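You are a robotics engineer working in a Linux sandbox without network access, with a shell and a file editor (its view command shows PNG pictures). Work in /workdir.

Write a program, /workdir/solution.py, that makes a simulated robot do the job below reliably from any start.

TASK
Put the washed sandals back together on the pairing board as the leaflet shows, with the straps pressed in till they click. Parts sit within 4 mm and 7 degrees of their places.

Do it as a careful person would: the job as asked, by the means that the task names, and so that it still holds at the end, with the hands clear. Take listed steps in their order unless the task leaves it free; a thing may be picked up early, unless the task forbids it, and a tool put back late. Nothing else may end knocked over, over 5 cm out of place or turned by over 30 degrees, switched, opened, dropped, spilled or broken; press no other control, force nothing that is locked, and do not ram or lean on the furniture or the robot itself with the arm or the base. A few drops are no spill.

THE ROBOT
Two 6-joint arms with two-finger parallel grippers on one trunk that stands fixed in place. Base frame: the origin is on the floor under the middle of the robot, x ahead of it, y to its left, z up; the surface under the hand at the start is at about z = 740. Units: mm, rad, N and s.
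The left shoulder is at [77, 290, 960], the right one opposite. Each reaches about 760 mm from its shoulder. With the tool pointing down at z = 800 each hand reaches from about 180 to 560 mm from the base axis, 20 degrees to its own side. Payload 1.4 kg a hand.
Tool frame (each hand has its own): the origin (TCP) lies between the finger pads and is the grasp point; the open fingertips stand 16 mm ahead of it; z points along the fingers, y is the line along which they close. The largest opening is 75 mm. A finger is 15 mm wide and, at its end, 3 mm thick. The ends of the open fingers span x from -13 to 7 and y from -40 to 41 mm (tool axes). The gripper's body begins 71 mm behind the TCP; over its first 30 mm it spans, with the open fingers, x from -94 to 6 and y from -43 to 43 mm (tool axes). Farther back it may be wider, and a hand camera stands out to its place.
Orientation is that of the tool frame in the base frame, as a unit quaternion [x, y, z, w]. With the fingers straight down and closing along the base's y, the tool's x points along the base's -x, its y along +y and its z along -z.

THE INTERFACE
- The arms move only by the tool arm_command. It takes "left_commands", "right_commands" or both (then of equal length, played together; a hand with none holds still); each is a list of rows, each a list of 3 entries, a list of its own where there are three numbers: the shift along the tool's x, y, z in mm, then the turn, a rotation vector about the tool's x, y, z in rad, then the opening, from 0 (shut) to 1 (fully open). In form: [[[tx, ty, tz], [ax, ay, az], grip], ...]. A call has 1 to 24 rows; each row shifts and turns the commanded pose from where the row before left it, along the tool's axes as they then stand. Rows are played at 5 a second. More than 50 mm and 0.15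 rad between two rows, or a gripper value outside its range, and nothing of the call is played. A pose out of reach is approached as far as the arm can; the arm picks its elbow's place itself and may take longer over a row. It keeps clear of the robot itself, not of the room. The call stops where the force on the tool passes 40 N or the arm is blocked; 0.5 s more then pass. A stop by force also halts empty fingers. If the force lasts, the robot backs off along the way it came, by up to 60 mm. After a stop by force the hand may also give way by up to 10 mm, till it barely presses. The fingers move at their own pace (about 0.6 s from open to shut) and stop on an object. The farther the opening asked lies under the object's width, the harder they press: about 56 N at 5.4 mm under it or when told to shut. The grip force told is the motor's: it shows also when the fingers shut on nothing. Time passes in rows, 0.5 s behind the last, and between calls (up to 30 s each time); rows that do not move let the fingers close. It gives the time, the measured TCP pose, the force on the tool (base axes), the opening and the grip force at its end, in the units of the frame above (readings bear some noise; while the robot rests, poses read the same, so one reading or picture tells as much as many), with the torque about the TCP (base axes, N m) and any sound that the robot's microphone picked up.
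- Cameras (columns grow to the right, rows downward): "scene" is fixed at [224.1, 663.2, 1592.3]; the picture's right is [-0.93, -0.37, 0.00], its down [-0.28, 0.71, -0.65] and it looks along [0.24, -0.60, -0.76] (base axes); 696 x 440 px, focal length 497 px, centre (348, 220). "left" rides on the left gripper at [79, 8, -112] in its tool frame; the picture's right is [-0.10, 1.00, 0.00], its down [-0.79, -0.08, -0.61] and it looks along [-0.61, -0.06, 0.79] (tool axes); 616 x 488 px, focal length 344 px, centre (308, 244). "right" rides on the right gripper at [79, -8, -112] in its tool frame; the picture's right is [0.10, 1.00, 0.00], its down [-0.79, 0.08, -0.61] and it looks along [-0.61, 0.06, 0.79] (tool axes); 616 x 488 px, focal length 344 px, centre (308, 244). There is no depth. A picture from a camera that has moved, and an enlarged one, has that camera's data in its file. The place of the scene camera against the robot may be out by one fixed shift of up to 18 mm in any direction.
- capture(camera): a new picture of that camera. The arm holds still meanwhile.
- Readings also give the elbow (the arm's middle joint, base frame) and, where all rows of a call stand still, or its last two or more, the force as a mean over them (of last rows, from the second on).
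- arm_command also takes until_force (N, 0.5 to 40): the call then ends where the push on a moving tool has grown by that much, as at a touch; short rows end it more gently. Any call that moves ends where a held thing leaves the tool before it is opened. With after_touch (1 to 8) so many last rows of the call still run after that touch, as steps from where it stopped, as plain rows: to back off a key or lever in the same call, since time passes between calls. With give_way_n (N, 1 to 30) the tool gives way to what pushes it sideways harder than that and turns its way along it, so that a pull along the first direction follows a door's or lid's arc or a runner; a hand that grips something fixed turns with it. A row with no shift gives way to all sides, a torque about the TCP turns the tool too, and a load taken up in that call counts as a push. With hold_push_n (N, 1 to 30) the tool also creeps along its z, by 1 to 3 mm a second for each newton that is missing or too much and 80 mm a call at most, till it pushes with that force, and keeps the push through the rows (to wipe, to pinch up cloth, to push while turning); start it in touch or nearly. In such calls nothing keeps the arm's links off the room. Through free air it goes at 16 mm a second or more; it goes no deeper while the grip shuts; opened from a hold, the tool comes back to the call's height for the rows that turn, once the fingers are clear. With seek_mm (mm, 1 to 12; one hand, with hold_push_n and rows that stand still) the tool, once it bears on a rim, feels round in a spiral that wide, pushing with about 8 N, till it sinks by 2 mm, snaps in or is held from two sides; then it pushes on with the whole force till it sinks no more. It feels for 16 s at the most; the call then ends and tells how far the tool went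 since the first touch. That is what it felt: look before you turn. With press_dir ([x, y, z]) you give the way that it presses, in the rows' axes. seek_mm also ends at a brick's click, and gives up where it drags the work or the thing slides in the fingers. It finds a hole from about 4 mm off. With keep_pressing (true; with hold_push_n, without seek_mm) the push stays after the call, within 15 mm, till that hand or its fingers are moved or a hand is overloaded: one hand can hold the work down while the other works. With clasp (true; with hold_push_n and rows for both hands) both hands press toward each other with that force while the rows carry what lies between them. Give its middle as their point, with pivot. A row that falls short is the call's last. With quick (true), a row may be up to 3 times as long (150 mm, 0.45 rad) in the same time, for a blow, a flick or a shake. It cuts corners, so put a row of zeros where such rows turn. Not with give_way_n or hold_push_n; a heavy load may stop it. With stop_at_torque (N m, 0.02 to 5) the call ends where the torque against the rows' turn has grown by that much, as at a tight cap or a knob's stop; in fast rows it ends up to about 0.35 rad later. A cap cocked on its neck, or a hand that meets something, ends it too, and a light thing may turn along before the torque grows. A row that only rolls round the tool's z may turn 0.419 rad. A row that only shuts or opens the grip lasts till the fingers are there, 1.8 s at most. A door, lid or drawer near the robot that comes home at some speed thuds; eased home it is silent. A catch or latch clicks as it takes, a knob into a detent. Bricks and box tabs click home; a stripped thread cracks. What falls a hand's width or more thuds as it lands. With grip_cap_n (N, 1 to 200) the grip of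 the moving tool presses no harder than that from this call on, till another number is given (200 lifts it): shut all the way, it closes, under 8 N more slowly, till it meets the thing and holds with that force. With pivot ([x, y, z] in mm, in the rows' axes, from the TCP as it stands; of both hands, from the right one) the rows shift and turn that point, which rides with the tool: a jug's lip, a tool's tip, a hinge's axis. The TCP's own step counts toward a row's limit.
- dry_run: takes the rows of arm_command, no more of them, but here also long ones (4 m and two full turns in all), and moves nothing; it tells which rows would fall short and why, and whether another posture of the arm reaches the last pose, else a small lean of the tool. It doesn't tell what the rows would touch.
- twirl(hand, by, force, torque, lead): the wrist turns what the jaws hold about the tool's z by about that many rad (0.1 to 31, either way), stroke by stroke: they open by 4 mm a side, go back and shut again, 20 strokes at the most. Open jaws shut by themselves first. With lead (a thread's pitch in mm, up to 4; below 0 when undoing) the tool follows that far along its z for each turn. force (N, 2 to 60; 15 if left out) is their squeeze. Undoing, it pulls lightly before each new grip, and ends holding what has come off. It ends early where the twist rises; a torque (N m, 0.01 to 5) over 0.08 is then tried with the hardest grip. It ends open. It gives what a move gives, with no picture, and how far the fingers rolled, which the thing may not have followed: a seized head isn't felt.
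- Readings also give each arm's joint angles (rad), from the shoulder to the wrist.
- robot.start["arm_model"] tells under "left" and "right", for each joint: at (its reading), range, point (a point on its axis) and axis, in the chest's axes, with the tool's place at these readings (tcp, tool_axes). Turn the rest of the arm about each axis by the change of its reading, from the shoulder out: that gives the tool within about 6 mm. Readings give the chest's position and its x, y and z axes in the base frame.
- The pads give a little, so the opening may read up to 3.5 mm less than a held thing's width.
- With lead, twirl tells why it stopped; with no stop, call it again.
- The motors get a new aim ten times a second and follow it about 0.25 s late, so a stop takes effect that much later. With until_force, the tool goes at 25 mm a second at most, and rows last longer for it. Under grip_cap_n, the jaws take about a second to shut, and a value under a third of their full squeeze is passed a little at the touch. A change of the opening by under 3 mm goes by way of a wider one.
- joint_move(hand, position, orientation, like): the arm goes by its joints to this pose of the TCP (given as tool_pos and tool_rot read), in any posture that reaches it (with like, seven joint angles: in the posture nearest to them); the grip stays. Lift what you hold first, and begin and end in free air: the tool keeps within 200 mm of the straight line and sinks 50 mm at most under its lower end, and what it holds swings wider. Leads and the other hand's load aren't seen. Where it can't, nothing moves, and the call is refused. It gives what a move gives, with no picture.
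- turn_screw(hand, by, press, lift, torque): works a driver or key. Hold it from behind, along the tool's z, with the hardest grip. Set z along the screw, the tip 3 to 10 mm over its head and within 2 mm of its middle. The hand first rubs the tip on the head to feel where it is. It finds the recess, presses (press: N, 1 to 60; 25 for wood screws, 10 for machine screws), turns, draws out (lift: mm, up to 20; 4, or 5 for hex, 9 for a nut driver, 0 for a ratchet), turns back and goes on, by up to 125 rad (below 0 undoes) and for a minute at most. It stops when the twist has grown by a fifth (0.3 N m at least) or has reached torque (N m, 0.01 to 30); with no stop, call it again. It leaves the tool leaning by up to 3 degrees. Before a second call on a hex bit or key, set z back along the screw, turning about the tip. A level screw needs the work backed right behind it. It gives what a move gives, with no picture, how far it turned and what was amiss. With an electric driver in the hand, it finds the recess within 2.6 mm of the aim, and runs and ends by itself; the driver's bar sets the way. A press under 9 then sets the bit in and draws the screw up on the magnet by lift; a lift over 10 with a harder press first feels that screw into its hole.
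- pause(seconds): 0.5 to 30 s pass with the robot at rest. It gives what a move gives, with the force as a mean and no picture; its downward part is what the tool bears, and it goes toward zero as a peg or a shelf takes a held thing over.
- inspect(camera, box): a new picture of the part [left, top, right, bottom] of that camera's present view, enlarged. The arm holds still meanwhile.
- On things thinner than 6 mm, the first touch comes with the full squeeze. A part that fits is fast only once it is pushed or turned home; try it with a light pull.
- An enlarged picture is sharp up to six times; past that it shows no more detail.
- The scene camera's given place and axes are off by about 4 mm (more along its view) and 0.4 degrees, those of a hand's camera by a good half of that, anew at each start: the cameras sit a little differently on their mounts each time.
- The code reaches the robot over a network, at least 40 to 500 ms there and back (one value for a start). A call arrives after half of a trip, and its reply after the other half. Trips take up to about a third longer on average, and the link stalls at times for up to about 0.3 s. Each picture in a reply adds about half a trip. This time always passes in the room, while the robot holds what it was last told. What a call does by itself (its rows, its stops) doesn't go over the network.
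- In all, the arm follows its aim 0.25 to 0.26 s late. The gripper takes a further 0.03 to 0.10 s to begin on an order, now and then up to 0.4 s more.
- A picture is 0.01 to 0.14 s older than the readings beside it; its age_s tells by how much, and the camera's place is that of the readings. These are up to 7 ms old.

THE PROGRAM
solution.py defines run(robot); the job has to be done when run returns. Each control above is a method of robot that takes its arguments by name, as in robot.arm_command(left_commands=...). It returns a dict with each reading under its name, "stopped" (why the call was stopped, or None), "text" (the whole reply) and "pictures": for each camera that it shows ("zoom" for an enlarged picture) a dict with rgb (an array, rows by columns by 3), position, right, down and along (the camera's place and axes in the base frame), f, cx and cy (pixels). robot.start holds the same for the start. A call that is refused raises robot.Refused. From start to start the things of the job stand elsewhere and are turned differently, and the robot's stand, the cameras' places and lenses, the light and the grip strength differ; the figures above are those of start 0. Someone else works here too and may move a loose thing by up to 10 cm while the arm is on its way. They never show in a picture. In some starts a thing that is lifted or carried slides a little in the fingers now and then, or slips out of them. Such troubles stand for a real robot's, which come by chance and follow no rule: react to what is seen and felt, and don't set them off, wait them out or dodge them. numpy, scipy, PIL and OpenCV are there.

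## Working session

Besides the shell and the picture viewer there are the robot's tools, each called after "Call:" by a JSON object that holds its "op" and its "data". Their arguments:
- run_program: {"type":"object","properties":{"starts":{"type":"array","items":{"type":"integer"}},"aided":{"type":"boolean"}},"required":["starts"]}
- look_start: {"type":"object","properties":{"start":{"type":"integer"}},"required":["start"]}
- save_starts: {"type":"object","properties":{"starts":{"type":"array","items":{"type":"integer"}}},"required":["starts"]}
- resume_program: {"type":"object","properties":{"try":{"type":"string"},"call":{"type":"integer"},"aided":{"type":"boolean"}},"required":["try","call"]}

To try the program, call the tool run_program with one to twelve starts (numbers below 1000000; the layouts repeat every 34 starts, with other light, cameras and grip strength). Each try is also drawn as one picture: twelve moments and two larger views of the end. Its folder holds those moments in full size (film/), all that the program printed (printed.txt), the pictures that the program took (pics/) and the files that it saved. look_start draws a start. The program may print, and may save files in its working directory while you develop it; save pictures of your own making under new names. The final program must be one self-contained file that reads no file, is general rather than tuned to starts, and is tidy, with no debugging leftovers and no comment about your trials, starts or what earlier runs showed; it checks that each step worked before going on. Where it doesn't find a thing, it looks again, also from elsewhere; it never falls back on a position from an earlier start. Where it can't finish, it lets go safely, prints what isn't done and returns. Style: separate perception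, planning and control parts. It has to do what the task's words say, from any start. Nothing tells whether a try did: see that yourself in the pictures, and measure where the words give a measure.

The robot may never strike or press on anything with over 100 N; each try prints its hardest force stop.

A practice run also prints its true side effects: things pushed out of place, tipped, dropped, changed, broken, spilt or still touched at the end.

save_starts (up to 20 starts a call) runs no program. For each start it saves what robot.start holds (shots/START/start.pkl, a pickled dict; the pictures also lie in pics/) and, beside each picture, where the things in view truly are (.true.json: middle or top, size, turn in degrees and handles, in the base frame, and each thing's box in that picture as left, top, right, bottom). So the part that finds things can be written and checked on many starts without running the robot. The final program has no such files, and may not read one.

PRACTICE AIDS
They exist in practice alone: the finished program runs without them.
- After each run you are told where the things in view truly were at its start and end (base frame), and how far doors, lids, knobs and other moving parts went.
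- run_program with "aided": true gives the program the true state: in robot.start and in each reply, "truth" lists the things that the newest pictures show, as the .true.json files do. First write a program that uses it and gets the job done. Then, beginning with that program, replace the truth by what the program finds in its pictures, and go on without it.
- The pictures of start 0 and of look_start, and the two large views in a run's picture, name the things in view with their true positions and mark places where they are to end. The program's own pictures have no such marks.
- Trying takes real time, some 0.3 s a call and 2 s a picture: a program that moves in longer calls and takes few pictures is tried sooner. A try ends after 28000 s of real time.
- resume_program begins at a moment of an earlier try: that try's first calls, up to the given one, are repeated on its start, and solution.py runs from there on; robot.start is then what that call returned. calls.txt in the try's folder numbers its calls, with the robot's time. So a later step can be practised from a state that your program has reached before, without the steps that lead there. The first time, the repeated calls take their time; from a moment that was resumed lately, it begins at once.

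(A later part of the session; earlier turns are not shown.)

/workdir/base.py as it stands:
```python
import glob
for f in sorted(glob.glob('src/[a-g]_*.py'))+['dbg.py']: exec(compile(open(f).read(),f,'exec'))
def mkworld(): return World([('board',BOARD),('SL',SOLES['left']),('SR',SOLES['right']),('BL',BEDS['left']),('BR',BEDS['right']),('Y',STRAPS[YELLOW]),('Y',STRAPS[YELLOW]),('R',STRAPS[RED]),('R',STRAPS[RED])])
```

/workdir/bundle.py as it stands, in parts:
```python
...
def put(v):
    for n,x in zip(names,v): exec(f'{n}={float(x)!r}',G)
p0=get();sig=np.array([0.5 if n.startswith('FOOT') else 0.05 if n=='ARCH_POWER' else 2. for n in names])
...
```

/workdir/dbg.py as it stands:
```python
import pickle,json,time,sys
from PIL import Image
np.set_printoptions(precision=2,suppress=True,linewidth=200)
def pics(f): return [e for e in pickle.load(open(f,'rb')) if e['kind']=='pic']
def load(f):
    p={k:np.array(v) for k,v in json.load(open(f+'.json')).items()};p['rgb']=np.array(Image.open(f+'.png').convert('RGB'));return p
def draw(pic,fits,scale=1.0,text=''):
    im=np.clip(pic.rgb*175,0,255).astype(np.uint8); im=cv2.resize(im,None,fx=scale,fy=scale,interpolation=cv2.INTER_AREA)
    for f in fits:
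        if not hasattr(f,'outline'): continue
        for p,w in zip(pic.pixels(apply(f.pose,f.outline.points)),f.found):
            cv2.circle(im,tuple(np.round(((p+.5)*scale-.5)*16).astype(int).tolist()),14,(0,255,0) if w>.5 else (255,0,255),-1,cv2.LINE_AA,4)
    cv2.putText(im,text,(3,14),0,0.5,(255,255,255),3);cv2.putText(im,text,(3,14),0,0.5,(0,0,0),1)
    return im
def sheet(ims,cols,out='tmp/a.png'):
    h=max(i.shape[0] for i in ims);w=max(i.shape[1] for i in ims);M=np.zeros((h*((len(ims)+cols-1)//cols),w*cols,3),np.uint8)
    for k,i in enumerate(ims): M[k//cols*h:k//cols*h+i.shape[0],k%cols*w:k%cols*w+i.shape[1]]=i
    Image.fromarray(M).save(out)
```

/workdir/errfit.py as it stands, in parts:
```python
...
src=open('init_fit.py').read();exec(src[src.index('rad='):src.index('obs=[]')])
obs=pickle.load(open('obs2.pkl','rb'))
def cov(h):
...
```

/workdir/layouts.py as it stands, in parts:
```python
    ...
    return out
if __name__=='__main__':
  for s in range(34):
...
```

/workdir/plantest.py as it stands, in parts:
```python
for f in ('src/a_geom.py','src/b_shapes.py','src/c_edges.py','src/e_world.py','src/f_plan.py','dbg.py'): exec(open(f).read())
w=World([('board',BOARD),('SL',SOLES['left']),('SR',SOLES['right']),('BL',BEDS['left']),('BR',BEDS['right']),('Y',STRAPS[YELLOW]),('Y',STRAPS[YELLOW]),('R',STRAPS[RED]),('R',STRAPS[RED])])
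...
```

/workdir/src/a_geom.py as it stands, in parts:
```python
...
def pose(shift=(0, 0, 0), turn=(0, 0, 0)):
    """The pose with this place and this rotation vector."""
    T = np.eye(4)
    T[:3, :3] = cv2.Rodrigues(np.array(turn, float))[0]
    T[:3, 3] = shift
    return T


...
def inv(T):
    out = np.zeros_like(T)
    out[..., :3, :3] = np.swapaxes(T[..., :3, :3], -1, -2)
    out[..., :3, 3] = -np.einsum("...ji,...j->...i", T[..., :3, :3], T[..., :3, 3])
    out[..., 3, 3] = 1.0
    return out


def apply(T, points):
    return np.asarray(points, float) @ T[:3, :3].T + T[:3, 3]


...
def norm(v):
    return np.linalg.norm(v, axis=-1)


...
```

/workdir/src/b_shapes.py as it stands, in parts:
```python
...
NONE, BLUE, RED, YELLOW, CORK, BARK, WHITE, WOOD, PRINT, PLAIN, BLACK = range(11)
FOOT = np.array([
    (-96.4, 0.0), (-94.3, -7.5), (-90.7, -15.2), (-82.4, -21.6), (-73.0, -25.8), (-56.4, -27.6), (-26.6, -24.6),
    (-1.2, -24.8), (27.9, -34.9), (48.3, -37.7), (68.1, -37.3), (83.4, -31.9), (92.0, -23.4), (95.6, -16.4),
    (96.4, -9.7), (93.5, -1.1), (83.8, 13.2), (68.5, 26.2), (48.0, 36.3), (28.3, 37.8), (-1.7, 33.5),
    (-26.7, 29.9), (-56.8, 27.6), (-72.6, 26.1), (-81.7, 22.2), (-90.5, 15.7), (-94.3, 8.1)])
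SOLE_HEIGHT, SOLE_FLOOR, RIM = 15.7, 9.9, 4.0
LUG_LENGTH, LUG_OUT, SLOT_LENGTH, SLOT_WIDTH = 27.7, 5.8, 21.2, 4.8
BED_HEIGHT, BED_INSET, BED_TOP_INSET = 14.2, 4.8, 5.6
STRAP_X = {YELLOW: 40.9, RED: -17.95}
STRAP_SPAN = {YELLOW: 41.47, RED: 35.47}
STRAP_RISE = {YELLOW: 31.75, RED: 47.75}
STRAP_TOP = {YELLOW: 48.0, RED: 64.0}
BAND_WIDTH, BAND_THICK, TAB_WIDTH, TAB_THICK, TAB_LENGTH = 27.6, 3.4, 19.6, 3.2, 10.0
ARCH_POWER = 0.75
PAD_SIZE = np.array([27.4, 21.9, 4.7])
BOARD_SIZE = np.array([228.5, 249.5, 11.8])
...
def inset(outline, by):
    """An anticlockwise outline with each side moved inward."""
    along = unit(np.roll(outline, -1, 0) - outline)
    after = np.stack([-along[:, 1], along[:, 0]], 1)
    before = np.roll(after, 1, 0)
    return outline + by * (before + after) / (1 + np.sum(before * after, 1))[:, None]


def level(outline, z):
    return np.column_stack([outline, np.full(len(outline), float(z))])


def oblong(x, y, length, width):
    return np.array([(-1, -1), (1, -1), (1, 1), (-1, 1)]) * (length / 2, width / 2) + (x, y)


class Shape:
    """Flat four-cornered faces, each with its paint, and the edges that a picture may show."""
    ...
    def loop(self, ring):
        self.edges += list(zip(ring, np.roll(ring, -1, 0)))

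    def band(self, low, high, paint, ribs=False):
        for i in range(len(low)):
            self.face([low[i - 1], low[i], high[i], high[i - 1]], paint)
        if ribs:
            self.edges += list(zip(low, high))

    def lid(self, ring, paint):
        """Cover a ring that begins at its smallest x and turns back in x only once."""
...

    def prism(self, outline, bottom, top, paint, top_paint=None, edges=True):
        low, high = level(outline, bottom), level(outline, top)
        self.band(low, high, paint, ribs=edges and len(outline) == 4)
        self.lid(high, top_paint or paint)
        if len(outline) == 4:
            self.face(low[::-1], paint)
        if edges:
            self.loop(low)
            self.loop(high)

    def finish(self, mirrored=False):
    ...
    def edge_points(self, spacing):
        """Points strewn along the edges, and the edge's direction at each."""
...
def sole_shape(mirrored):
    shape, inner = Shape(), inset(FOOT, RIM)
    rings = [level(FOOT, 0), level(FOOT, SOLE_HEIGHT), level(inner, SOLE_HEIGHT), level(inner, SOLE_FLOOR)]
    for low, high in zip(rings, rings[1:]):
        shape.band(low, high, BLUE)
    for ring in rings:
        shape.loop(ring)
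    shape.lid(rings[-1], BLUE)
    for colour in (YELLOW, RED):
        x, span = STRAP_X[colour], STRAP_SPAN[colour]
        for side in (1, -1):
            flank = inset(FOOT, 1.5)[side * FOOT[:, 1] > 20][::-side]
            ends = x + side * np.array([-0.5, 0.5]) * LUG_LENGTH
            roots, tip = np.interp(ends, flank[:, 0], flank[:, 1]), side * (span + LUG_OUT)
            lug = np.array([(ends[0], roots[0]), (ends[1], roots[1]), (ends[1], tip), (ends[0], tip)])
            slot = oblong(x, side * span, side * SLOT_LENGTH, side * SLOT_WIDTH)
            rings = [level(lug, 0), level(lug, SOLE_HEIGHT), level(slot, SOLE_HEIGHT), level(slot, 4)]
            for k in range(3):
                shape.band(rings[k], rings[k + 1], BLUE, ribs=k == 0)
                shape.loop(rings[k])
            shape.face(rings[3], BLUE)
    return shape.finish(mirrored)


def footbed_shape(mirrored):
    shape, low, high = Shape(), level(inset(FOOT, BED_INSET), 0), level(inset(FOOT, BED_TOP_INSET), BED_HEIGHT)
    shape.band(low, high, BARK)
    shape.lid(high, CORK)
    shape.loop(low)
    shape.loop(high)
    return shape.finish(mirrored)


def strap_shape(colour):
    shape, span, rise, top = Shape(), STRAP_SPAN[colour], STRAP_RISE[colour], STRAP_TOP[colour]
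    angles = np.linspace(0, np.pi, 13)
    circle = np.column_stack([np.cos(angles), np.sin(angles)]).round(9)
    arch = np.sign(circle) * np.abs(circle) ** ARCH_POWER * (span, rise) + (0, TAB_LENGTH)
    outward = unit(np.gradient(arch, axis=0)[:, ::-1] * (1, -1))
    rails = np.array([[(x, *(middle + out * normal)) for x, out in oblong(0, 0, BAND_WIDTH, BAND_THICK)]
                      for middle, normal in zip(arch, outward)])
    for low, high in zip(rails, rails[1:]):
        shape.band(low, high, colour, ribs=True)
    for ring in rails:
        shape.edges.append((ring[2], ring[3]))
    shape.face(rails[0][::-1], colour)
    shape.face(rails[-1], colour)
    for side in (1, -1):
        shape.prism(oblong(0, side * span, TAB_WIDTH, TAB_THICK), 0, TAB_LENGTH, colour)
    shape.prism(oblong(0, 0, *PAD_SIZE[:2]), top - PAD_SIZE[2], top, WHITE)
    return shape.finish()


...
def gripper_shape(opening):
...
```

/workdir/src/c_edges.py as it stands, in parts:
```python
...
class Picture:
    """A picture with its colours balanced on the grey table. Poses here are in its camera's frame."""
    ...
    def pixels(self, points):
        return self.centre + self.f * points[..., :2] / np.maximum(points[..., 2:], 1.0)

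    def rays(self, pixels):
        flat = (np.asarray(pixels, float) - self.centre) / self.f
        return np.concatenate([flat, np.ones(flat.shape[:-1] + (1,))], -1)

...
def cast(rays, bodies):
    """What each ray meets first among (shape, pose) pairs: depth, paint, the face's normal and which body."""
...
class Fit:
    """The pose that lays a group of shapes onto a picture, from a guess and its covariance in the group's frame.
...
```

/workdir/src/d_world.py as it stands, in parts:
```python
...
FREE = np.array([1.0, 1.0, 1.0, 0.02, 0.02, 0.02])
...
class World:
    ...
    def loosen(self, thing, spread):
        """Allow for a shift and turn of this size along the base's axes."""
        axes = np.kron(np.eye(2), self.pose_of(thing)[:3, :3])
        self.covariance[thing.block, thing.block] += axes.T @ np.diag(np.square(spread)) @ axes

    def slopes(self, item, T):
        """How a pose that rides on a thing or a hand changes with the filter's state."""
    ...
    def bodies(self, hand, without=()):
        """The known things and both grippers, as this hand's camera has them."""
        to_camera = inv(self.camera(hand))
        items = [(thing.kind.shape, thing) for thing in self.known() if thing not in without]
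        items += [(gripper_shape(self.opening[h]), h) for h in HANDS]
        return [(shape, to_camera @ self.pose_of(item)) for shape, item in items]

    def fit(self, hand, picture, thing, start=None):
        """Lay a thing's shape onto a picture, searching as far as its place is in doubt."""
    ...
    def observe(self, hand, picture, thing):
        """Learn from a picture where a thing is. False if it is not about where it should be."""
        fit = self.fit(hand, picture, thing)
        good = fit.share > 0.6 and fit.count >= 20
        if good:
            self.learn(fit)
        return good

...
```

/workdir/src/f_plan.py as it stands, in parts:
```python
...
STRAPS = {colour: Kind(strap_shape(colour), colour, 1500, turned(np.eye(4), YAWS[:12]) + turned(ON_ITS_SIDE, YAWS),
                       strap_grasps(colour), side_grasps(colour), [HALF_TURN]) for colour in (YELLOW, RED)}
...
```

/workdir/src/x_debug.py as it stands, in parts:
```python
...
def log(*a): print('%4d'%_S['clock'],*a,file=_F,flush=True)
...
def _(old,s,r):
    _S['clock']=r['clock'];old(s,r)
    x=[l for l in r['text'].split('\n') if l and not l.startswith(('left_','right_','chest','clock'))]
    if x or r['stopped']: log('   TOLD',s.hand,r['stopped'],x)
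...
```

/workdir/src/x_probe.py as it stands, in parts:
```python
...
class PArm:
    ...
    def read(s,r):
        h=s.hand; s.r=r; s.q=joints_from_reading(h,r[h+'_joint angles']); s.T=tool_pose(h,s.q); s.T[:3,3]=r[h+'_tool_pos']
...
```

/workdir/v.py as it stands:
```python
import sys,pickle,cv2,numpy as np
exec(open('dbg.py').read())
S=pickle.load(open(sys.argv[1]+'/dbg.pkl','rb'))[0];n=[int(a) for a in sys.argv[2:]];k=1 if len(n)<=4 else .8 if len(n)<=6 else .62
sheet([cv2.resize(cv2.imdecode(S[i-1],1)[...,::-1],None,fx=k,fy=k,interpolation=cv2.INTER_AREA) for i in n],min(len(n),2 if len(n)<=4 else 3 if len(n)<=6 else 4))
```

```bash
cd /workdir && grep -v '^ *[0-9]*       p' runs/014_start13/log.txt | cut -c1-170; grep UNSEEN runs/014_start13/log.txt
```

```text
   5    TOLD right None ["right joints allow a turn about the tool's z of: [2.094, -2.094]"]
   9    TOLD left None ["left joints allow a turn about the tool's z of: [2.618, -1.396]"]
   9    p1 found board [513.2  59.  750.4] yaw 2 tilt 0 share 1.00
   9    p1 found SL [456.5 271.7 747.9] yaw 1 tilt 0 share 0.99
   9    p1 found SR [ 457.3 -195.4  747.9] yaw -11 tilt 0 share 0.97
   9    p1 found Y1 [364.4 -97.2 764. ] yaw 89 tilt 0 share 0.87
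   9    p1 found R1 [638.1 338.9 772. ] yaw 108 tilt 0 share 0.89
   9    p1 found R2 [ 691.6 -206.1  772. ] yaw -2 tilt 0 share 0.88
   9    p1 found BR [482.2 421.9 747.1] yaw -174 tilt 0 share 0.94
  17    TOLD left None ["left joints allow a turn about the tool's z of: [2.269, -2.269]"]
  17    p2 found Y2 [351.7 156.1 764. ] yaw 129 tilt 0 share 0.84
  22    TOLD left None ["left joints allow a turn about the tool's z of: [1.92, -2.269]"]
  22    p3 found Y2 [352.7 156.9 764. ] yaw 128 tilt 0 share 0.82
  27    TOLD left None ["left joints allow a turn about the tool's z of: [2.094, -2.094]"]
  32    TOLD left None ["left joints allow a turn about the tool's z of: [2.094, -2.269]"]
  37    TOLD right None ["right joints allow a turn about the tool's z of: [1.396, -2.618]"]
  37    p5 found BL [ 477.2 -378.8  747.1] yaw 22 tilt 0 share 0.98
  43    TOLD right None ["right joints allow a turn about the tool's z of: [2.094, -2.443]"]
  48    TOLD right None ["right joints allow a turn about the tool's z of: [2.269, -1.92]"]
  48    p7 found R2 [ 678.8 -215.4  772. ] yaw -1 tilt 0 share 0.85
  48 PICK SL left cost 0.0 final 1 at [-48.    0.8  21.7] lean 0 cant 0 from [465.6 268.9 740. ] -2 to [513.9 112.1 755.8] 1
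  53    TOLD right None ["right joints allow a turn about the tool's z of: [2.094, -2.094]"]
  58    TOLD left None ["left joints allow a turn about the tool's z of: [2.269, -1.92]"]
  58     misfit pick SL [ 0.  -0.2  0.   0.   0.   0. ]
  63    TOLD left None ["left joints allow a turn about the tool's z of: [2.269, -1.92]"]
  67    TOLD left None ["left joints allow a turn about the tool's z of: [2.269, -1.92]"]
  69    TOLD left None ["left joints allow a turn about the tool's z of: [2.269, -1.92]"]
  74    TOLD left None ["left joints allow a turn about the tool's z of: [2.269, -1.92]"]
  74   in hand [ 1.2  0.3 -0.  -0.   0.1  0.3] width 54.2
  78    TOLD left None ["left joints allow a turn about the tool's z of: [2.618, -1.571]"]
  83    TOLD left None ["left joints allow a turn about the tool's z of: [2.618, -1.571]"]
  83     misfit hover SL [-0.  -4.3 -2.  -0.4 -0.6 -0.3]
  88    TOLD left None ["left joints allow a turn about the tool's z of: [2.618, -1.571]"]
  88     misfit hover SL [ 1.5 -0.9  0.4  0.2 -0.8  0.1]
  92    TOLD left None ["left joints allow a turn about the tool's z of: [2.618, -1.571]"]
  94    TOLD left None ["left joints allow a turn about the tool's z of: [2.618, -1.571]"]
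  99    TOLD left None ["left joints allow a turn about the tool's z of: [2.618, -1.571]"]
 100    TOLD left None ["left joints allow a turn about the tool's z of: [2.618, -1.571]"]
 100     misfit put_in SL [ 0.2 -1.4  0.2 -0.2  0.1  0.6]
 100 PUT_IN left sole True drag [ 5.1 25.1 15.8  8.9 11.8  8.2] sag [ 0.1 -2.4 -4.7  1.5 -0.1  2. ]
 100 PICK SR right cost 0.5 final 1 at [-50.1  -0.6  22.8] lean 15 cant 0 from [ 448.3 -199.4  740. ] -14 to [516.5  -5.6 755.8] 0
 106    TOLD left None ["left joints allow a turn about the tool's z of: [2.094, -2.269]"]
 111    TOLD right None ["right joints allow a turn about the tool's z of: [1.396, -2.793]"]
 111     misfit pick SR [-1.  -0.6  0.   0.   0.  -0.1]
 115    TOLD right None ["right joints allow a turn about the tool's z of: [1.396, -2.793]"]
 117    TOLD right None ["right joints allow a turn about the tool's z of: [1.396, -2.793]"]
 120    TOLD right None ["right joints allow a turn about the tool's z of: [1.396, -2.793]"]
 120   in hand [ 2.1  0.4  0.5  0.1 -0.3  0.7] width 54.0
 125    TOLD right None ["right joints allow a turn about the tool's z of: [1.222, -2.793]"]
 130    TOLD right None ["right joints allow a turn about the tool's z of: [1.222, -2.967]"]
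 130     misfit hover SR [ 2.9  2.   2.6  0.2 -0.7  0.1]
 135    TOLD right None ["right joints allow a turn about the tool's z of: [1.222, -2.967]"]
 135     misfit hover SR [-1.7  1.2 -0.9  0.1  0.3 -0. ]
 139    TOLD right None ["right joints allow a turn about the tool's z of: [1.222, -2.967]"]
 139     misfit hover SR [-0.2  1.4  0.6 -0.  -0.   0.3]
 143    TOLD right None ["right joints allow a turn about the tool's z of: [1.222, -2.967]"]
 145    TOLD right None ["right joints allow a turn about the tool's z of: [1.222, -2.967]"]
 149    TOLD right None ["right joints allow a turn about the tool's z of: [1.222, -2.967]"]
 151    TOLD right None ["right joints allow a turn about the tool's z of: [1.222, -2.967]"]
 151     misfit put_in SR [-1.6  0.8  1.1 -0.1  0.4 -0.3]
 151 PUT_IN right sole True drag [ 4.6 21.9 17.4  7.3 12.   8.2] sag [-0.7 -2.3 -3.3 -7.6 -2.2  0.8]
 151 PICK BL right cost 1.3 final 1 at [-41.4   1.3  21.3] lean 40 cant 0 from [ 467.1 -385.7  740. ] 21 to [514.2 106.3 765.9] 1
 157    TOLD right None ["right joints allow a turn about the tool's z of: [2.793, -1.396]"]
 157     misfit pick BL [-1.4 -0.8  0.   0.   0.  -0.3]
 161    TOLD right None ["right joints allow a turn about the tool's z of: [2.967, -1.222]"]
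 163    TOLD right None ["right joints allow a turn about the tool's z of: [2.967, -1.222]"]
 166    TOLD right None ["right joints allow a turn about the tool's z of: [2.967, -1.222]"]
 166   in hand [ 1.9  0.6 -0.1 -0.2 -0.3  0.6] width 44.2
 172    TOLD right None ["right joints allow a turn about the tool's z of: [1.396, -2.793]"]
 174    TOLD right None ["right joints allow a turn about the tool's z of: [1.396, -2.793]"]
 179    TOLD right None ["right joints allow a turn about the tool's z of: [1.222, -2.793]"]
 179     misfit hover BL [-0.1  0.3  1.6  0.7  0.1 -0.5]
 183    TOLD right None ["right joints allow a turn about the tool's z of: [1.396, -2.793]"]
 185    TOLD right None ["right joints allow a turn about the tool's z of: [1.396, -2.793]"]
 188    TOLD right None ["right joints allow a turn about the tool's z of: [1.396, -2.793]"]
 189    TOLD right None ["right joints allow a turn about the tool's z of: [1.396, -2.793]"]
 189     misfit put_in BL [-2.1 -0.5  0.3 -0.3  0.3  0.2]
 189 PUT_IN left footbed True drag [ 4.9 23.1 14.8  9.3 14.4  9.4] sag [-0.6 -4.3 -0.7 -8.7 -1.5 -1.2]
 189 PICK BR left cost 5.3 final 0 at [-16.6  -3.3  21.6] lean 10 cant 0 from [499.9 412.3 740. ] -177 to [442.5 295.1 740. ] 90
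 196    TOLD right None ["right joints allow a turn about the tool's z of: [2.269, -2.094]"]
 199    TOLD right None ["right joints allow a turn about the tool's z of: [2.094, -2.094]"]
 203    TOLD left None ["left joints allow a turn about the tool's z of: [1.745, -2.269]"]
 203     misfit pick BR [-0.2  0.   0.   0.   0.   0. ]
 210    TOLD left None ["left joints allow a turn about the tool's z of: [1.745, -2.269]"]
 211    TOLD left None ["left joints allow a turn about the tool's z of: [1.745, -2.269]"]
 213    TOLD left None ["left joints allow a turn about the tool's z of: [1.745, -2.269]"]
 218    TOLD left None ["left joints allow a turn about the tool's z of: [1.745, -2.269]"]
 218   in hand [ 1.4 -0.6  1.1 -1.3 -5.5 -0.5] width 45.8
 225    TOLD left None ["left joints allow a turn about the tool's z of: [0.349, -3.665]"]
 227    TOLD left None ["left joints allow a turn about the tool's z of: [0.349, -3.665]"]
 230    TOLD left None ["left joints allow a turn about the tool's z of: [0.349, -3.665]"]
 231    TOLD left None ["left joints allow a turn about the tool's z of: [0.349, -3.665]"]
 234    TOLD left None ["left joints allow a turn about the tool's z of: [0.349, -3.665]"]
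 235    TOLD left None ["left joints allow a turn about the tool's z of: [0.349, -3.665]"]
 235    p37 found Y2 [348.6 150.9 764. ] yaw 126 tilt 0 share 1.00
 235    p37 found BR [442.  295.3 747.1] yaw 91 tilt 0 share 1.00
 235 PICK BR left cost 0.4 final 1 at [-21.5  -3.   22. ] lean 25 cant 0 from [442.  295.3 740. ] 91 to [511.1  -9.3 766.9] -0
 243    TOLD left None ["left joints allow a turn about the tool's z of: [2.618, -1.571]"]
 248    TOLD left None ["left joints allow a turn about the tool's z of: [3.84, -0.175]"]
 248     misfit pick BR [-0.2 -0.   0.   0.   0.  -0.1]
 251    TOLD left None ["left joints allow a turn about the tool's z of: [3.84, -0.349]"]
 253    TOLD left None ["left joints allow a turn about the tool's z of: [3.84, -0.349]"]
 256    TOLD left None ["left joints allow a turn about the tool's z of: [3.84, -0.349]"]
 256   in hand [ 0.2 -0.   2.   1.1  0.4  0. ] width 46.6
 263    TOLD left None ["left joints allow a turn about the tool's z of: [2.618, -1.396]"]
 264    TOLD left None ["left joints allow a turn about the tool's z of: [2.618, -1.396]"]
 264 MISHAP it is not seen in the fingers
 267    TOLD left None ["left joints allow a turn about the tool's z of: [2.618, -1.396]"]
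 271    TOLD left None ["left joints allow a turn about the tool's z of: [2.793, -1.396]"]
 276    TOLD left None ["left joints allow a turn about the tool's z of: [2.269, -2.094]"]
 276    p43 found Y2 [350.6 149.  764. ] yaw 127 tilt 0 share 0.82
 282    TOLD left None ["left joints allow a turn about the tool's z of: [1.92, -2.269]"]
 287    TOLD left None ["left joints allow a turn about the tool's z of: [2.094, -2.094]"]
 291    TOLD left None ["left joints allow a turn about the tool's z of: [2.094, -2.269]"]
 297    TOLD right None ["right joints allow a turn about the tool's z of: [1.396, -2.793]"]
 303    TOLD right None ["right joints allow a turn about the tool's z of: [2.094, -2.269]"]
 308    TOLD right None ["right joints allow a turn about the tool's z of: [2.269, -1.92]"]
 308    p48 found R2 [ 664.7 -230.7  772. ] yaw -2 tilt 0 share 0.86
 313    TOLD right None ["right joints allow a turn about the tool's z of: [2.094, -2.094]"]
 317    TOLD right None ["right joints allow a turn about the tool's z of: [2.269, -2.094]"]
 324    TOLD left None ["left joints allow a turn about the tool's z of: [2.967, -1.222]"]
 325    TOLD left None ["left joints allow a turn about the tool's z of: [2.967, -1.222]"]
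 332    TOLD left None ["left joints allow a turn about the tool's z of: [1.396, -2.793]"]
 333    TOLD left None ["left joints allow a turn about the tool's z of: [1.396, -2.793]"]
 333    p51 found R1 [645.1 329.8 772. ] yaw 108 tilt 0 share 1.00
 338    TOLD left None ["left joints allow a turn about the tool's z of: [2.094, -2.094]"]
 345    TOLD left None ["left joints allow a turn about the tool's z of: [1.396, -2.967]"]
 349    TOLD left None ["left joints allow a turn about the tool's z of: [2.094, -2.094]"]
 355    TOLD right None ["right joints allow a turn about the tool's z of: [1.222, -2.967]"]
 356    TOLD right None ["right joints allow a turn about the tool's z of: [1.222, -2.967]"]
 363    TOLD right None ["right joints allow a turn about the tool's z of: [2.793, -1.396]"]
 364    TOLD right None ["right joints allow a turn about the tool's z of: [2.793, -1.396]"]
 370    TOLD right None ["right joints allow a turn about the tool's z of: [2.094, -2.094]"]
 376    TOLD right None ["right joints allow a turn about the tool's z of: [2.967, -1.396]"]
 380    TOLD right None ["right joints allow a turn about the tool's z of: [2.094, -2.094]"]
 386    TOLD left None ["left joints allow a turn about the tool's z of: [3.491, -0.698]"]
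 388    TOLD left None ["left joints allow a turn about the tool's z of: [3.491, -0.698]"]
 393    TOLD left None ["left joints allow a turn about the tool's z of: [3.665, -0.524]"]
 397    TOLD left None ["left joints allow a turn about the tool's z of: [3.142, -1.047]"]
 402    TOLD left None ["left joints allow a turn about the tool's z of: [2.967, -1.047]"]
 407    TOLD left None ["left joints allow a turn about the tool's z of: [2.094, -2.269]"]
 413    TOLD right None ["right joints allow a turn about the tool's z of: [0.698, -3.491]"]
 415    TOLD right None ["right joints allow a turn about the tool's z of: [0.698, -3.491]"]
 420    TOLD right None ["right joints allow a turn about the tool's z of: [0.698, -3.491]"]
 425    TOLD right None ["right joints allow a turn about the tool's z of: [1.047, -3.142]"]
 429    TOLD right None ["right joints allow a turn about the tool's z of: [1.047, -2.967]"]
 435    TOLD right None ["right joints allow a turn about the tool's z of: [2.094, -2.094]"]
 441    TOLD left None ["left joints allow a turn about the tool's z of: [3.665, -0.349]"]
 447    TOLD left None ["left joints allow a turn about the tool's z of: [2.618, -1.571]"]
 452    TOLD left None ["left joints allow a turn about the tool's z of: [2.443, -1.571]"]
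 458    TOLD left None ["left joints allow a turn about the tool's z of: [2.793, -1.745]"]
 462    TOLD left None ["left joints allow a turn about the tool's z of: [2.094, -2.094]"]
 468    TOLD right None ["right joints allow a turn about the tool's z of: [0.349, -3.84]"]
 469    TOLD right None ["right joints allow a turn about the tool's z of: [0.349, -3.84]"]
 475    TOLD right None ["right joints allow a turn about the tool's z of: [1.571, -2.618]"]
 480    TOLD right None ["right joints allow a turn about the tool's z of: [1.396, -2.793]"]
 486    TOLD right None ["right joints allow a turn about the tool's z of: [1.745, -2.618]"]
 490    TOLD right None ["right joints allow a turn about the tool's z of: [2.269, -2.094]"]
 495    TOLD left None ["left joints allow a turn about the tool's z of: [1.571, -2.618]"]
 495    p74 found R1 [651.8 318.5 772. ] yaw 104 tilt 0 share 1.00
 501    TOLD left None ["left joints allow a turn about the tool's z of: [0.873, -3.491]"]
 506    TOLD left None ["left joints allow a turn about the tool's z of: [0.873, -3.316]"]
 511    TOLD left None ["left joints allow a turn about the tool's z of: [1.047, -3.142]"]
 511    p77 found R2 [ 700.3 -295.1  753.8] yaw 54 tilt 90 share 0.71
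 511    p77 found BR [534.4 -69.5 747.1] yaw -4 tilt 0 share 1.00
 511 MISHAP it is out of reach
 511 MISHAP it is out of reach
 511 MISHAP it is out of reach
 511 MISHAP it is out of reach
 511 MISHAP it is out of reach
 511 MISHAP it is out of reach
 511 END pics 77 real 362 cpu 47
  22       p3 l Y2 0.88/15 [ 0.5  0.1 -0.1  0.   0.  -0.1] UNSEEN
  37       p5 r R2 0.95/18 [-1.   0.6 -1.   0.1  0.1  0.1] UNSEEN
 235       p37 l Y2 1.00/17 [ 0.   0.2 -0.1 -0.   0.  -0.1] UNSEEN
 264       p41 l BR 0.58/61 [-0.1  0.   0.1 -0.6 -0.1  0. ] UNSEEN
 264       p41 l BR 0.57/60 [-0.2  0.   0.1 -0.6 -0.1  0. ] UNSEEN
 264       p41 l BR 0.50/42 [  0.6  -4.2   8.7 -15.6  -6.9  -3.2] UNSEEN
 271       p42 l Y2 1.00/18 [-0.4 -0.5  0.2 -0.1 -0.   0.8] UNSEEN
 282       p44 l Y2 0.00/0 [ 0.3 -0.4 -0.2 -0.  -0.  -0.1] UNSEEN
 297       p46 r R2 0.94/16 [-0.2 -0.  -0.8  0.1  0.1 -0. ] UNSEEN
 303       p47 r R1 0.00/0 [0. 0. 0. 0. 0. 0.] UNSEEN
 325       p50 l R1 0.00/0 [-0.  0.  0.  0.  0.  0.] UNSEEN
 333       p51 l R1 1.00/19 [ 4.9  0.2 -3.   0.3 -0.1  0.5] UNSEEN
 376       p57 r Y1 0.87/14 [-4.3  4.4 -4.7  0.3  0.7  0.2] UNSEEN
 388       p58 l R2 1.00/15 [ 2.2  2.2  0.3 -0.   0.  -0.1] UNSEEN
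 495       p74 l R1 1.00/18 [ 0.2  0.1 -0.   0.   0.  -0. ] UNSEEN
 501       p75 l R2 0.41/7 [ 0.6  0.2  0.3 -0.  -0.   0. ] UNSEEN
 506       p76 l Y1 0.52/22 [ 0.  -0.4 -0.5  0.  -0.1  0. ] UNSEEN
```

```bash
cd /workdir && sed -i "s/('left_','right_','chest','clock')/('left_','right_','chest','clock','left joints','right joints')/" src/x_debug.py; grep -E ' p(2[4-9]|3[0-9]|4[01]) ' runs/014_start13/log.txt | grep -E 'B[LR]|S[LR]'; python3 v.py runs/014_start13 1 2 26 27 29 30 31 34 35 40 41 77
```

```text
 143       p24 r SR 0.86/219 [ 0.  -0.   0.1  0.1 -0.1 -0. ] 
 151       p25 r SR 0.94/299 [-1.9  0.7  0.3 -0.1  0.2 -0.2] 
 157       p26 r BL 0.99/97 [-3.4 -8.9 -1.1 -0.8  0.4 -0.5] 
 161       p27 r BL 0.96/124 [-2.2 -2.9 -2.3 -0.3  0.3 -0.1] 
 166       p28 r BL 0.90/69 [ 0.7  1.6 -0.2 -0.3 -0.1  0.4] 
 174       p29 r BL 0.65/54 [-0.2 -0.1  0.2 -1.1  0.1  0.1] 
 174       p29 r SL 0.91/154 [-2.3  4.9  3.5  0.9  0.  -0.1] 
 179       p30 r BL 0.86/99 [ 0.  -0.2 -0.1  0.6  0.1 -0.3] 
 179       p30 r SL 0.89/194 [-0.7  1.4  0.7  0.2  0.   0.2] 
 183       p31 r BL 0.92/98 [-1.4 -0.2  0.   0.4 -0.1  0. ] 
 183       p31 r SL 0.90/179 [-0.1  0.5 -0.   0.1 -0.   0.1] 
 189       p32 r SL 0.91/133 [ 1.2  1.8  3.4  0.4 -0.2 -0.1] 
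 189       p32 r BL 0.94/84 [-0.5 -0.1 -0.9 -0.4  0.4  0.3] 
 203       p33 l BR 1.00/79 [-1.   1.   0.  -0.   0.1 -0.1] 
 211       p34 l BR 0.96/104 [-0.2  0.8  1.  -0.1  0.1 -0.1] 
 218       p35 l BR 0.98/99 [ 0.6  0.2  1.6 -1.1 -5.4 -0.6] 
 227       p36 l BR 0.99/72 [ 1.3 -0.   0.3  0.3 -0.1 -0. ] 
 235    p37 found BR [442.  295.3 747.1] yaw 91 tilt 0 share 1.00
 248       p38 l BR 0.98/90 [ 1.1  1.2 -0.1  0.1 -0.3 -0.2] 
 251       p39 l BR 0.88/125 [-0.3  0.2  0.4  0.  -0.  -0.1] 
 256       p40 l BR 0.94/80 [-0.1 -0.8  0.4  0.9  0.5 -0.1] 
 264       p41 l BR 0.58/61 [-0.1  0.   0.1 -0.6 -0.1  0. ] UNSEEN
 264       p41 l BR 0.57/60 [-0.2  0.   0.1 -0.6 -0.1  0. ] UNSEEN
 264       p41 l BR 0.50/42 [  0.6  -4.2   8.7 -15.6  -6.9  -3.2] UNSEEN
```

View /workdir/tmp/a.png

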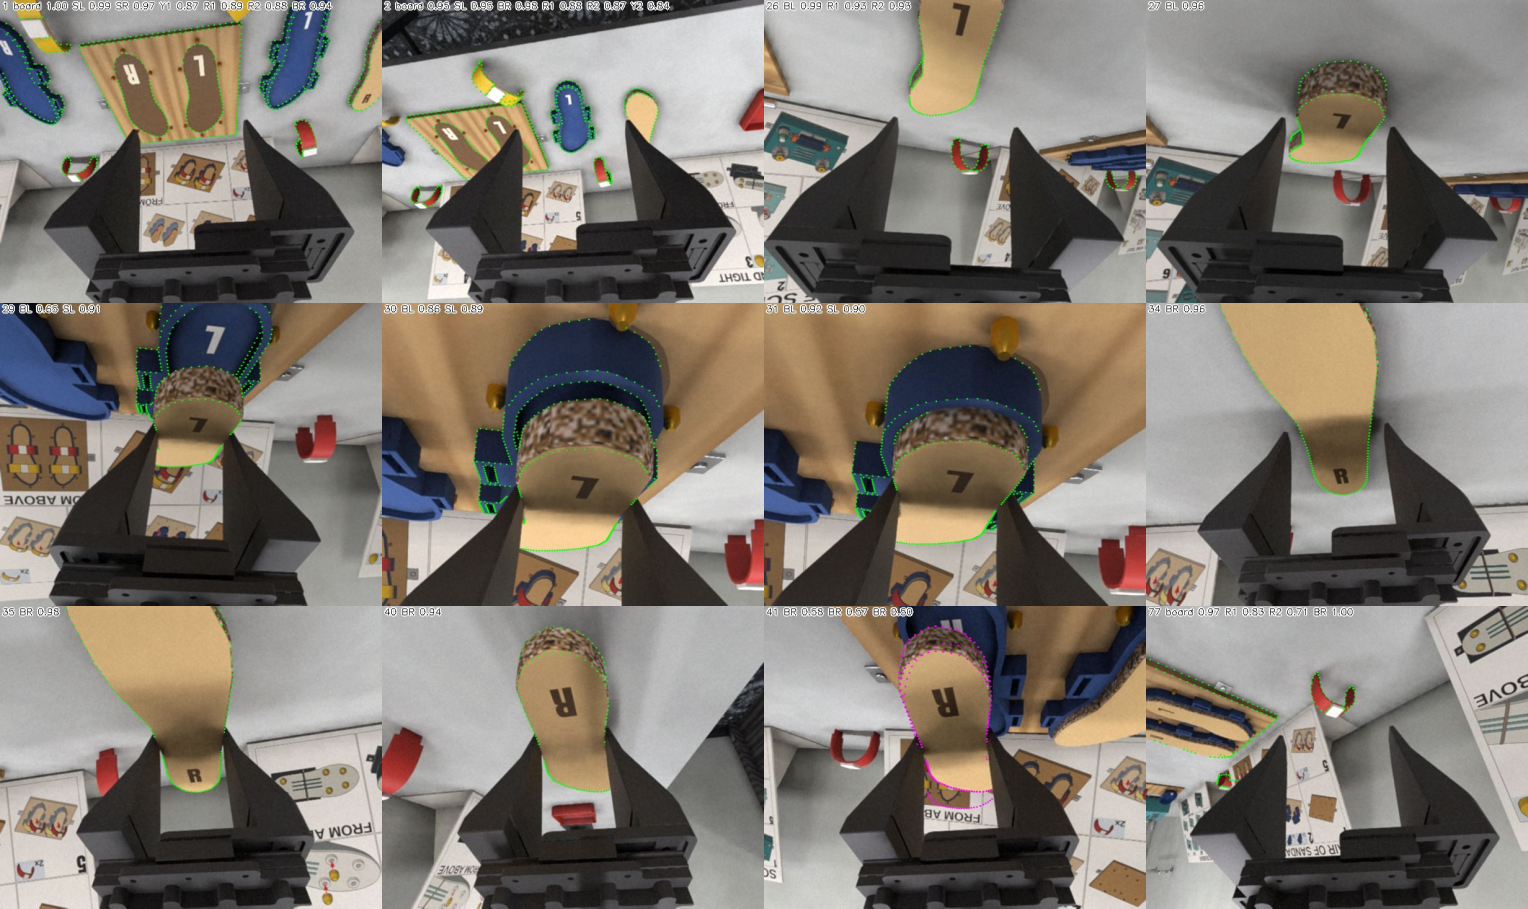

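```bash
cd /workdir && cat > look.py <<'EOF'
exec(open('base.py').read())
mk={'red':STRAPS[RED].shape,'yellow':STRAPS[YELLOW].shape,'lying':STRAPS[YELLOW].shape}
obs=[o for o in pickle.load(open('obs2.pkl','rb')) if o['tag'] in mk and o['s']==7];ims=[]
print(len(obs))
def over(p,sh,T,c,S,size=(520,420)):
    pic=Picture(p);c=pic.pixels(apply(T,c));A=np.array([[S,0,size[0]/2-S*c[0]],[0,S,size[1]/2-S*c[1]]])
    im=cv2.warpAffine(p['rgb'],A,size,flags=cv2.INTER_CUBIC)
    P=apply(T,sh.edge_points(1.0)[0]);px=pic.pixels(P);vis=cast(pic.rays(px),[(sh,T)])[0]>P[:,2]-.5
    for q in px[vis]: cv2.circle(im,tuple(np.round((q*S+A[:,2])*16).astype(int).tolist()),10,(0,80,255),-1,cv2.LINE_AA,4)
    return im
if __name__=='__main__':
    for o in obs[:9]: ims.append(over(o['e']['pic'],mk[o['tag']],o['pose'],(0,0,STRAP_TOP[RED if o['tag']=='red' else YELLOW]-12),2.0))
    sheet(ims,3)
EOF
python3 look.py
```

```text
9
```

View /workdir/tmp/a.png

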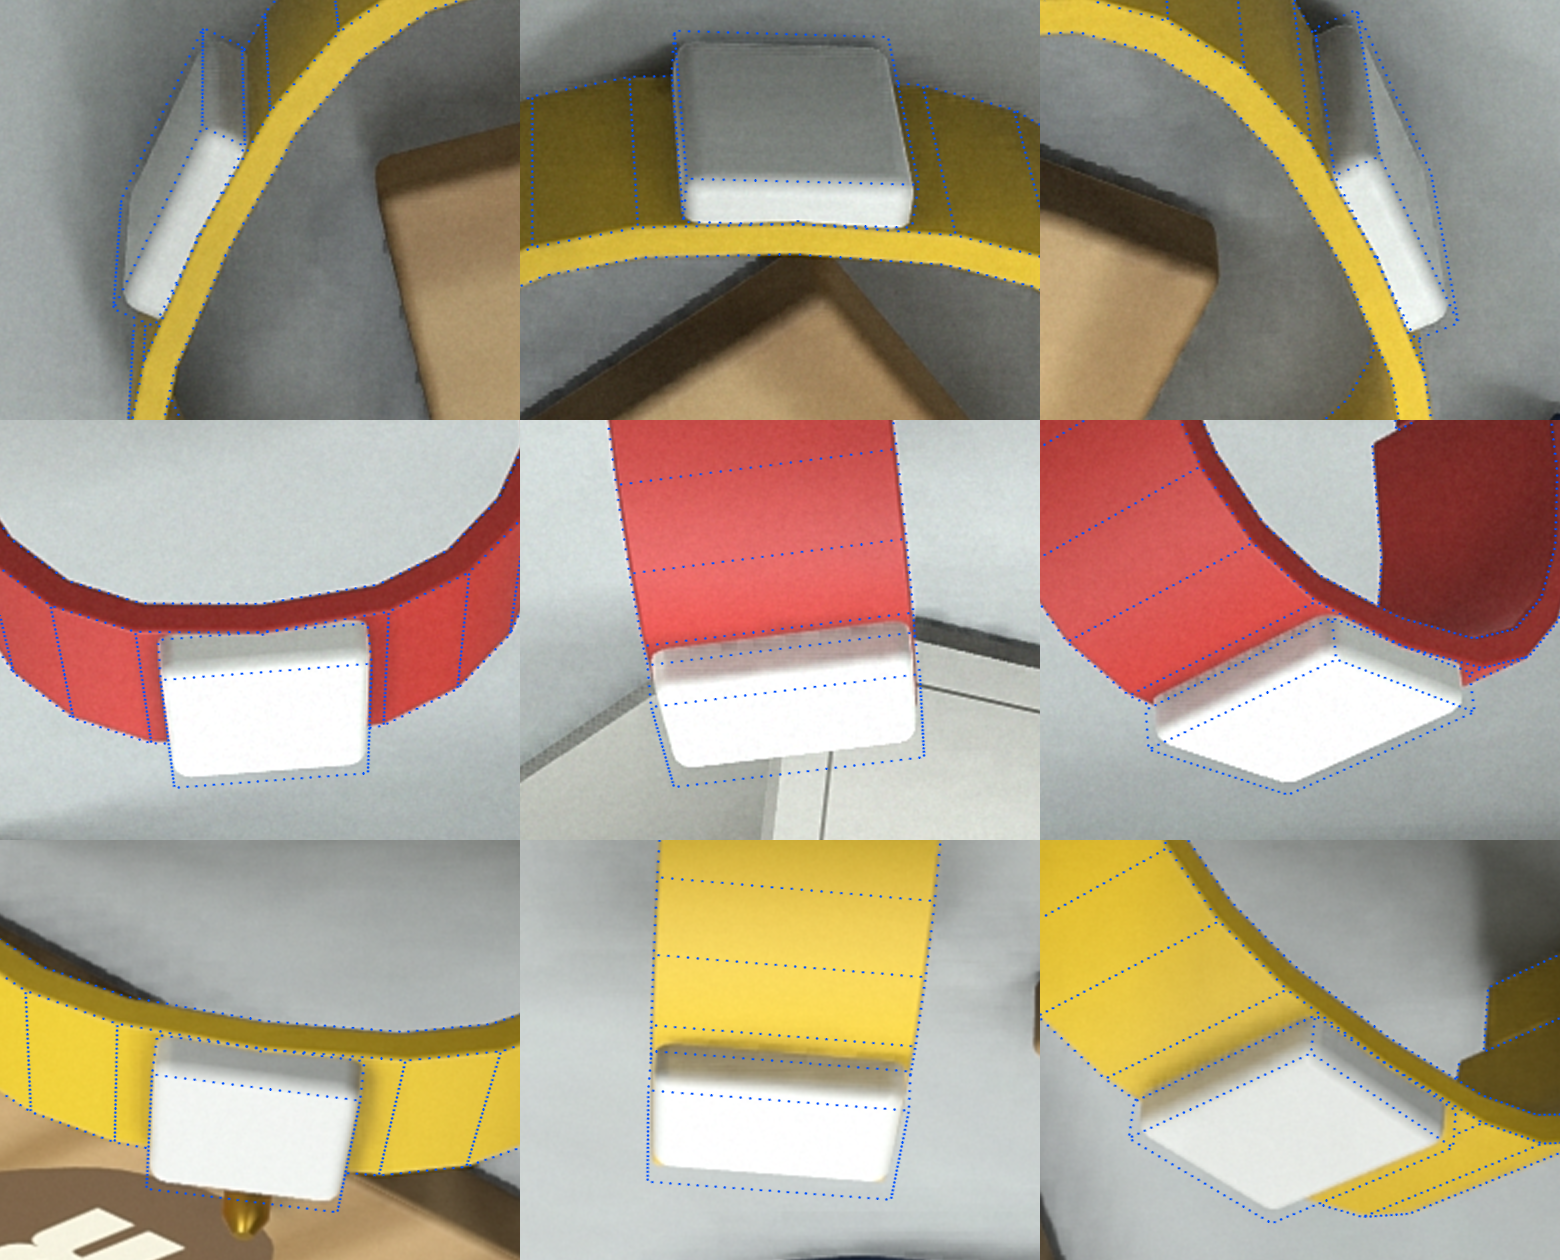

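```bash
cd /workdir && python3 - <<'EOF'
s=open('src/b_shapes.py').read()
s=s.replace("BED_HEIGHT, BED_INSET, BED_TOP_INSET = 14.2, 4.8, 5.6","BED_HEIGHT, BED_FLANK, BED_INSET, BED_TOP_INSET = 14.2, 13.5, 4.8, 5.6")
a=s.index('def footbed_shape');b=s.index('def strap_shape')
s=s[:a]+'''def footbed_shape(mirrored):
    shape, flank = Shape(), inset(FOOT, BED_INSET)
    shape.stack([level(flank, 0), level(flank, BED_FLANK), level(inset(FOOT, BED_TOP_INSET), BED_HEIGHT)], BARK, CORK)
    return shape.finish(mirrored)


'''+s[b:]
s=s.replace('''    rings = [level(FOOT, 0), level(FOOT, SOLE_HEIGHT), level(inner, SOLE_HEIGHT), level(inner, SOLE_FLOOR)]
    for low, high in zip(rings, rings[1:]):
        shape.band(low, high, BLUE)
    for ring in rings:
        shape.loop(ring)
    shape.lid(rings[-1], BLUE)
''','''    shape.stack([level(FOOT, 0), level(FOOT, SOLE_HEIGHT), level(inner, SOLE_HEIGHT), level(inner, SOLE_FLOOR)], BLUE, BLUE)
''')
s=s.replace('''    def prism(self, outline, bottom, top, paint, top_paint=None, edges=True):''','''    def stack(self, rings, paint, top_paint, ribs=False):
        for low, high in zip(rings, rings[1:]):
            self.band(low, high, paint, ribs)
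        for ring in rings:
            self.loop(ring)
        self.lid(rings[-1], top_paint)

    def prism(self, outline, bottom, top, paint, edges=True):''').replace("top_paint or paint","paint")
s=s.replace('''    shape.prism(oblong(0, 0, *PAD_SIZE[:2]), top - PAD_SIZE[2], top, WHITE)
''','''    pad = oblong(0, 0, *PAD_SIZE)
    shape.stack([level(pad, top - PAD_HEIGHT[colour]), level(pad, top - PAD_BEVEL), level(inset(pad, PAD_BEVEL), top)],
                WHITE, WHITE, ribs=True)
''')
s=s.replace("PAD_SIZE = np.array([27.4, 21.9, 4.7])","PAD_SIZE, PAD_BEVEL = np.array([27.4, 21.9]), 0.7\nPAD_HEIGHT = {YELLOW: 5.0, RED: 5.3}").replace("STRAP_TOP = {YELLOW: 48.0, RED: 64.0}","STRAP_TOP = {YELLOW: 47.4, RED: 63.2}")
open('src/b_shapes.py','w').write(s)
EOF
cat >> base.py <<'EOF'
import os
def replay(run):
    St=pickle.load(open(run+'/dbg.pkl','rb'))[1];F=sorted(f[:-4] for f in glob.glob(run+'/pics/*.png') if not os.path.basename(f).startswith('000'))
    def get(n):
        s=St[n-1];w=mkworld();w.errors=s['errors'].copy();w.covariance=s['cov'].astype(float);w.mount,w.joints,w.opening=s['mount'],dict(s['joints']),s['opening']
        for t,(p,c) in zip(w.things,s['things']): t.pose=p;t.carrier=w.things[c] if isinstance(c,int) else c
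        return w,s['hand'],Picture(load(F[n-1]),s['grey'])
    if len(F)!=len(St): print('pics',len(F),'states',len(St))
    return get
IDX=dict(zip('board SL SR BL BR Y1 Y2 R1 R2'.split(),range(9)))
EOF
cat > bundle2.py <<'EOF'
exec(open('base.py').read())
import re
mk={'SL':lambda:sole_shape(False),'SR':lambda:sole_shape(True),'BL':lambda:footbed_shape(False),'BR':lambda:footbed_shape(True),'R':lambda:strap_shape(RED),'Y':lambda:strap_shape(YELLOW)}
old={'bedL':'BL','bedR':'BR','red':'R','yellow':'Y','lying':'Y','soleL':'SL','soleR':'SR'}
obs=[dict(tag=old[o['tag']],pic=Picture(o['e']['pic']),pose=o['pose'],oth=[(gripper_shape(o['e']['w']),o['oth'])]) for o in pickle.load(open('obs2.pkl','rb')) if o['tag'] in old]
for run in sys.argv[1:]:
    get=replay(run)
    for n,t,sh,c in re.findall(r'p(\d+) [lr] (\w\w) (\S+)/(\d+)',open(run+'/log.txt').read()):
        if float(sh)>.7 and int(c)>55:
            w,h,pic=get(int(n));th=w.things[IDX[t]]
            if th.pose is None: continue
            for k in (0,1,2):
                if w.things[k] is not th and w.things[k].pose is not None: w.observe(h,pic,w.things[k])
            w.loosen(th,2*FREE);f=w.fit(h,pic,th)
            if norm(f.pose[:3,3])<260: obs.append(dict(tag=t.strip('12'),pic=pic,pose=f.pose,oth=w.bodies(h,[th])))
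names='SOLE_HEIGHT SOLE_FLOOR RIM LUG_LENGTH LUG_OUT SLOT_LENGTH SLOT_WIDTH BED_HEIGHT BED_FLANK BED_INSET BED_TOP_INSET STRAP_X[YELLOW] STRAP_X[RED] STRAP_SPAN[YELLOW] STRAP_SPAN[RED] STRAP_RISE[YELLOW] STRAP_RISE[RED] STRAP_TOP[YELLOW] STRAP_TOP[RED] BAND_WIDTH BAND_THICK TAB_WIDTH TAB_THICK TAB_LENGTH ARCH_POWER PAD_SIZE[0] PAD_SIZE[1] PAD_BEVEL PAD_HEIGHT[YELLOW] PAD_HEIGHT[RED]'.split()
G=globals()
get=lambda:np.array([eval(n,G) for n in names])
def put(v):
    for n,x in zip(names,v): exec(f'{n}={float(x)!r}',G)
p0=get();sig=np.array([0.02 if n=='ARCH_POWER' else .3 for n in names])
for it in range(4):
    p=get();sh={t:mk[t]() for t in mk};dE={t:[] for t in mk}
    for k in range(len(p)):
        put(p+1e-4*np.eye(len(p))[k])
        for t in mk:dE[t].append((mk[t]().edges-sh[t].edges)/1e-4)
    put(p);dE={t:np.array(v) for t,v in dE.items()}
    H=np.diag(1/sig**2);g=(p0-p)/sig**2;st={}
    for o in obs:
        s=sh[o['tag']];pic=o['pic']
        f=Fit(pic,[(s,np.eye(4))],o['pose'],np.diag([20,20,20,.1,.1,.1])**2,o['oth'],(10,6) if it<2 else (6,4));o['pose']=f.pose
        if not f.count: continue
        P=f.outline.points;a=s.edges[:,0];d=s.edges[:,1]-a
        t=np.clip(((P[:,None]-a)*d).sum(-1)/(d*d).sum(-1),0,1);k=norm(a+t[...,None]*d-P[:,None]).argmin(1);t=t[np.arange(len(P)),k][:,None]
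        moved,J=f.outline.slopes(pic,f.pose);r=f.gaps-moved;w=f.found*f.outline.weight*.5
        Jp=((dE[o['tag']][:,k,0]*(1-t)+dE[o['tag']][:,k,1]*t)*J[:,:3]).sum(-1).T
        A=J.T@(J*w[:,None]);B=J.T@(Jp*w[:,None]);Ai=np.linalg.inv(A)
        H+=Jp.T@(Jp*w[:,None])-B.T@Ai@B;g+=Jp.T@(w*r)-B.T@Ai@(J.T@(w*r))
        st.setdefault(o['tag'],[]).append((f.share,np.sqrt((w*r*r).sum()/w.sum())))
    put(p+np.linalg.solve(H,g))
    print({t:(len(v),np.mean(v,0).round(2).tolist()) for t,v in st.items()})
print({n:round(float(v),2) for n,v in zip(names,get())})
EOF
time python3 bundle2.py runs/014_start13
```

```text
{'SL': (20, [0.96, 0.32]), 'BR': (14, [0.97, 0.47]), 'R': (7, [0.95, 0.32]), 'Y': (13, [0.92, 0.33]), 'SR': (12, [0.97, 0.35]), 'BL': (8, [0.9, 0.5])}
{'SL': (20, [0.96, 0.31]), 'BR': (14, [0.97, 0.43]), 'R': (7, [0.95, 0.31]), 'Y': (13, [0.92, 0.31]), 'SR': (12, [0.97, 0.34]), 'BL': (8, [0.93, 0.41])}
{'SL': (20, [0.96, 0.3]), 'BR': (14, [0.96, 0.4]), 'R': (7, [0.95, 0.29]), 'Y': (13, [0.92, 0.3]), 'SR': (12, [0.95, 0.32]), 'BL': (8, [0.93, 0.34])}
{'SL': (20, [0.96, 0.29]), 'BR': (14, [0.96, 0.4]), 'R': (7, [0.95, 0.29]), 'Y': (13, [0.92, 0.3]), 'SR': (12, [0.95, 0.31]), 'BL': (8, [0.92, 0.34])}
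{'SOLE_HEIGHT': 15.51, 'SOLE_FLOOR': 9.88, 'RIM': 4.02, 'LUG_LENGTH': 27.71, 'LUG_OUT': 5.75, 'SLOT_LENGTH': 21.16, 'SLOT_WIDTH': 4.79, 'BED_HEIGHT': 13.95, 'BED_FLANK': 12.81, 'BED_INSET': 5.08, 'BED_TOP_INSET': 5.61, 'STRAP_X[YELLOW]': 40.89, 'STRAP_X[RED]': -17.96, 'STRAP_SPAN[YELLOW]': 41.45, 'STRAP_SPAN[RED]': 35.46, 'STRAP_RISE[YELLOW]': 31.73, 'STRAP_RISE[RED]': 47.7, 'STRAP_TOP[YELLOW]': 47.33, 'STRAP_TOP[RED]': 63.24, 'BAND_WIDTH': 27.53, 'BAND_THICK': 3.45, 'TAB_WIDTH': 19.55, 'TAB_THICK': 3.25, 'TAB_LENGTH': 10.04, 'ARCH_POWER': 0.75, 'PAD_SIZE[0]': 27.37, 'PAD_SIZE[1]': 21.86, 'PAD_BEVEL': 0.91, 'PAD_HEIGHT[YELLOW]': 4.89, 'PAD_HEIGHT[RED]': 5.3}
real	0m14.229s
user	0m19.843s
sys	0m0.288s
```

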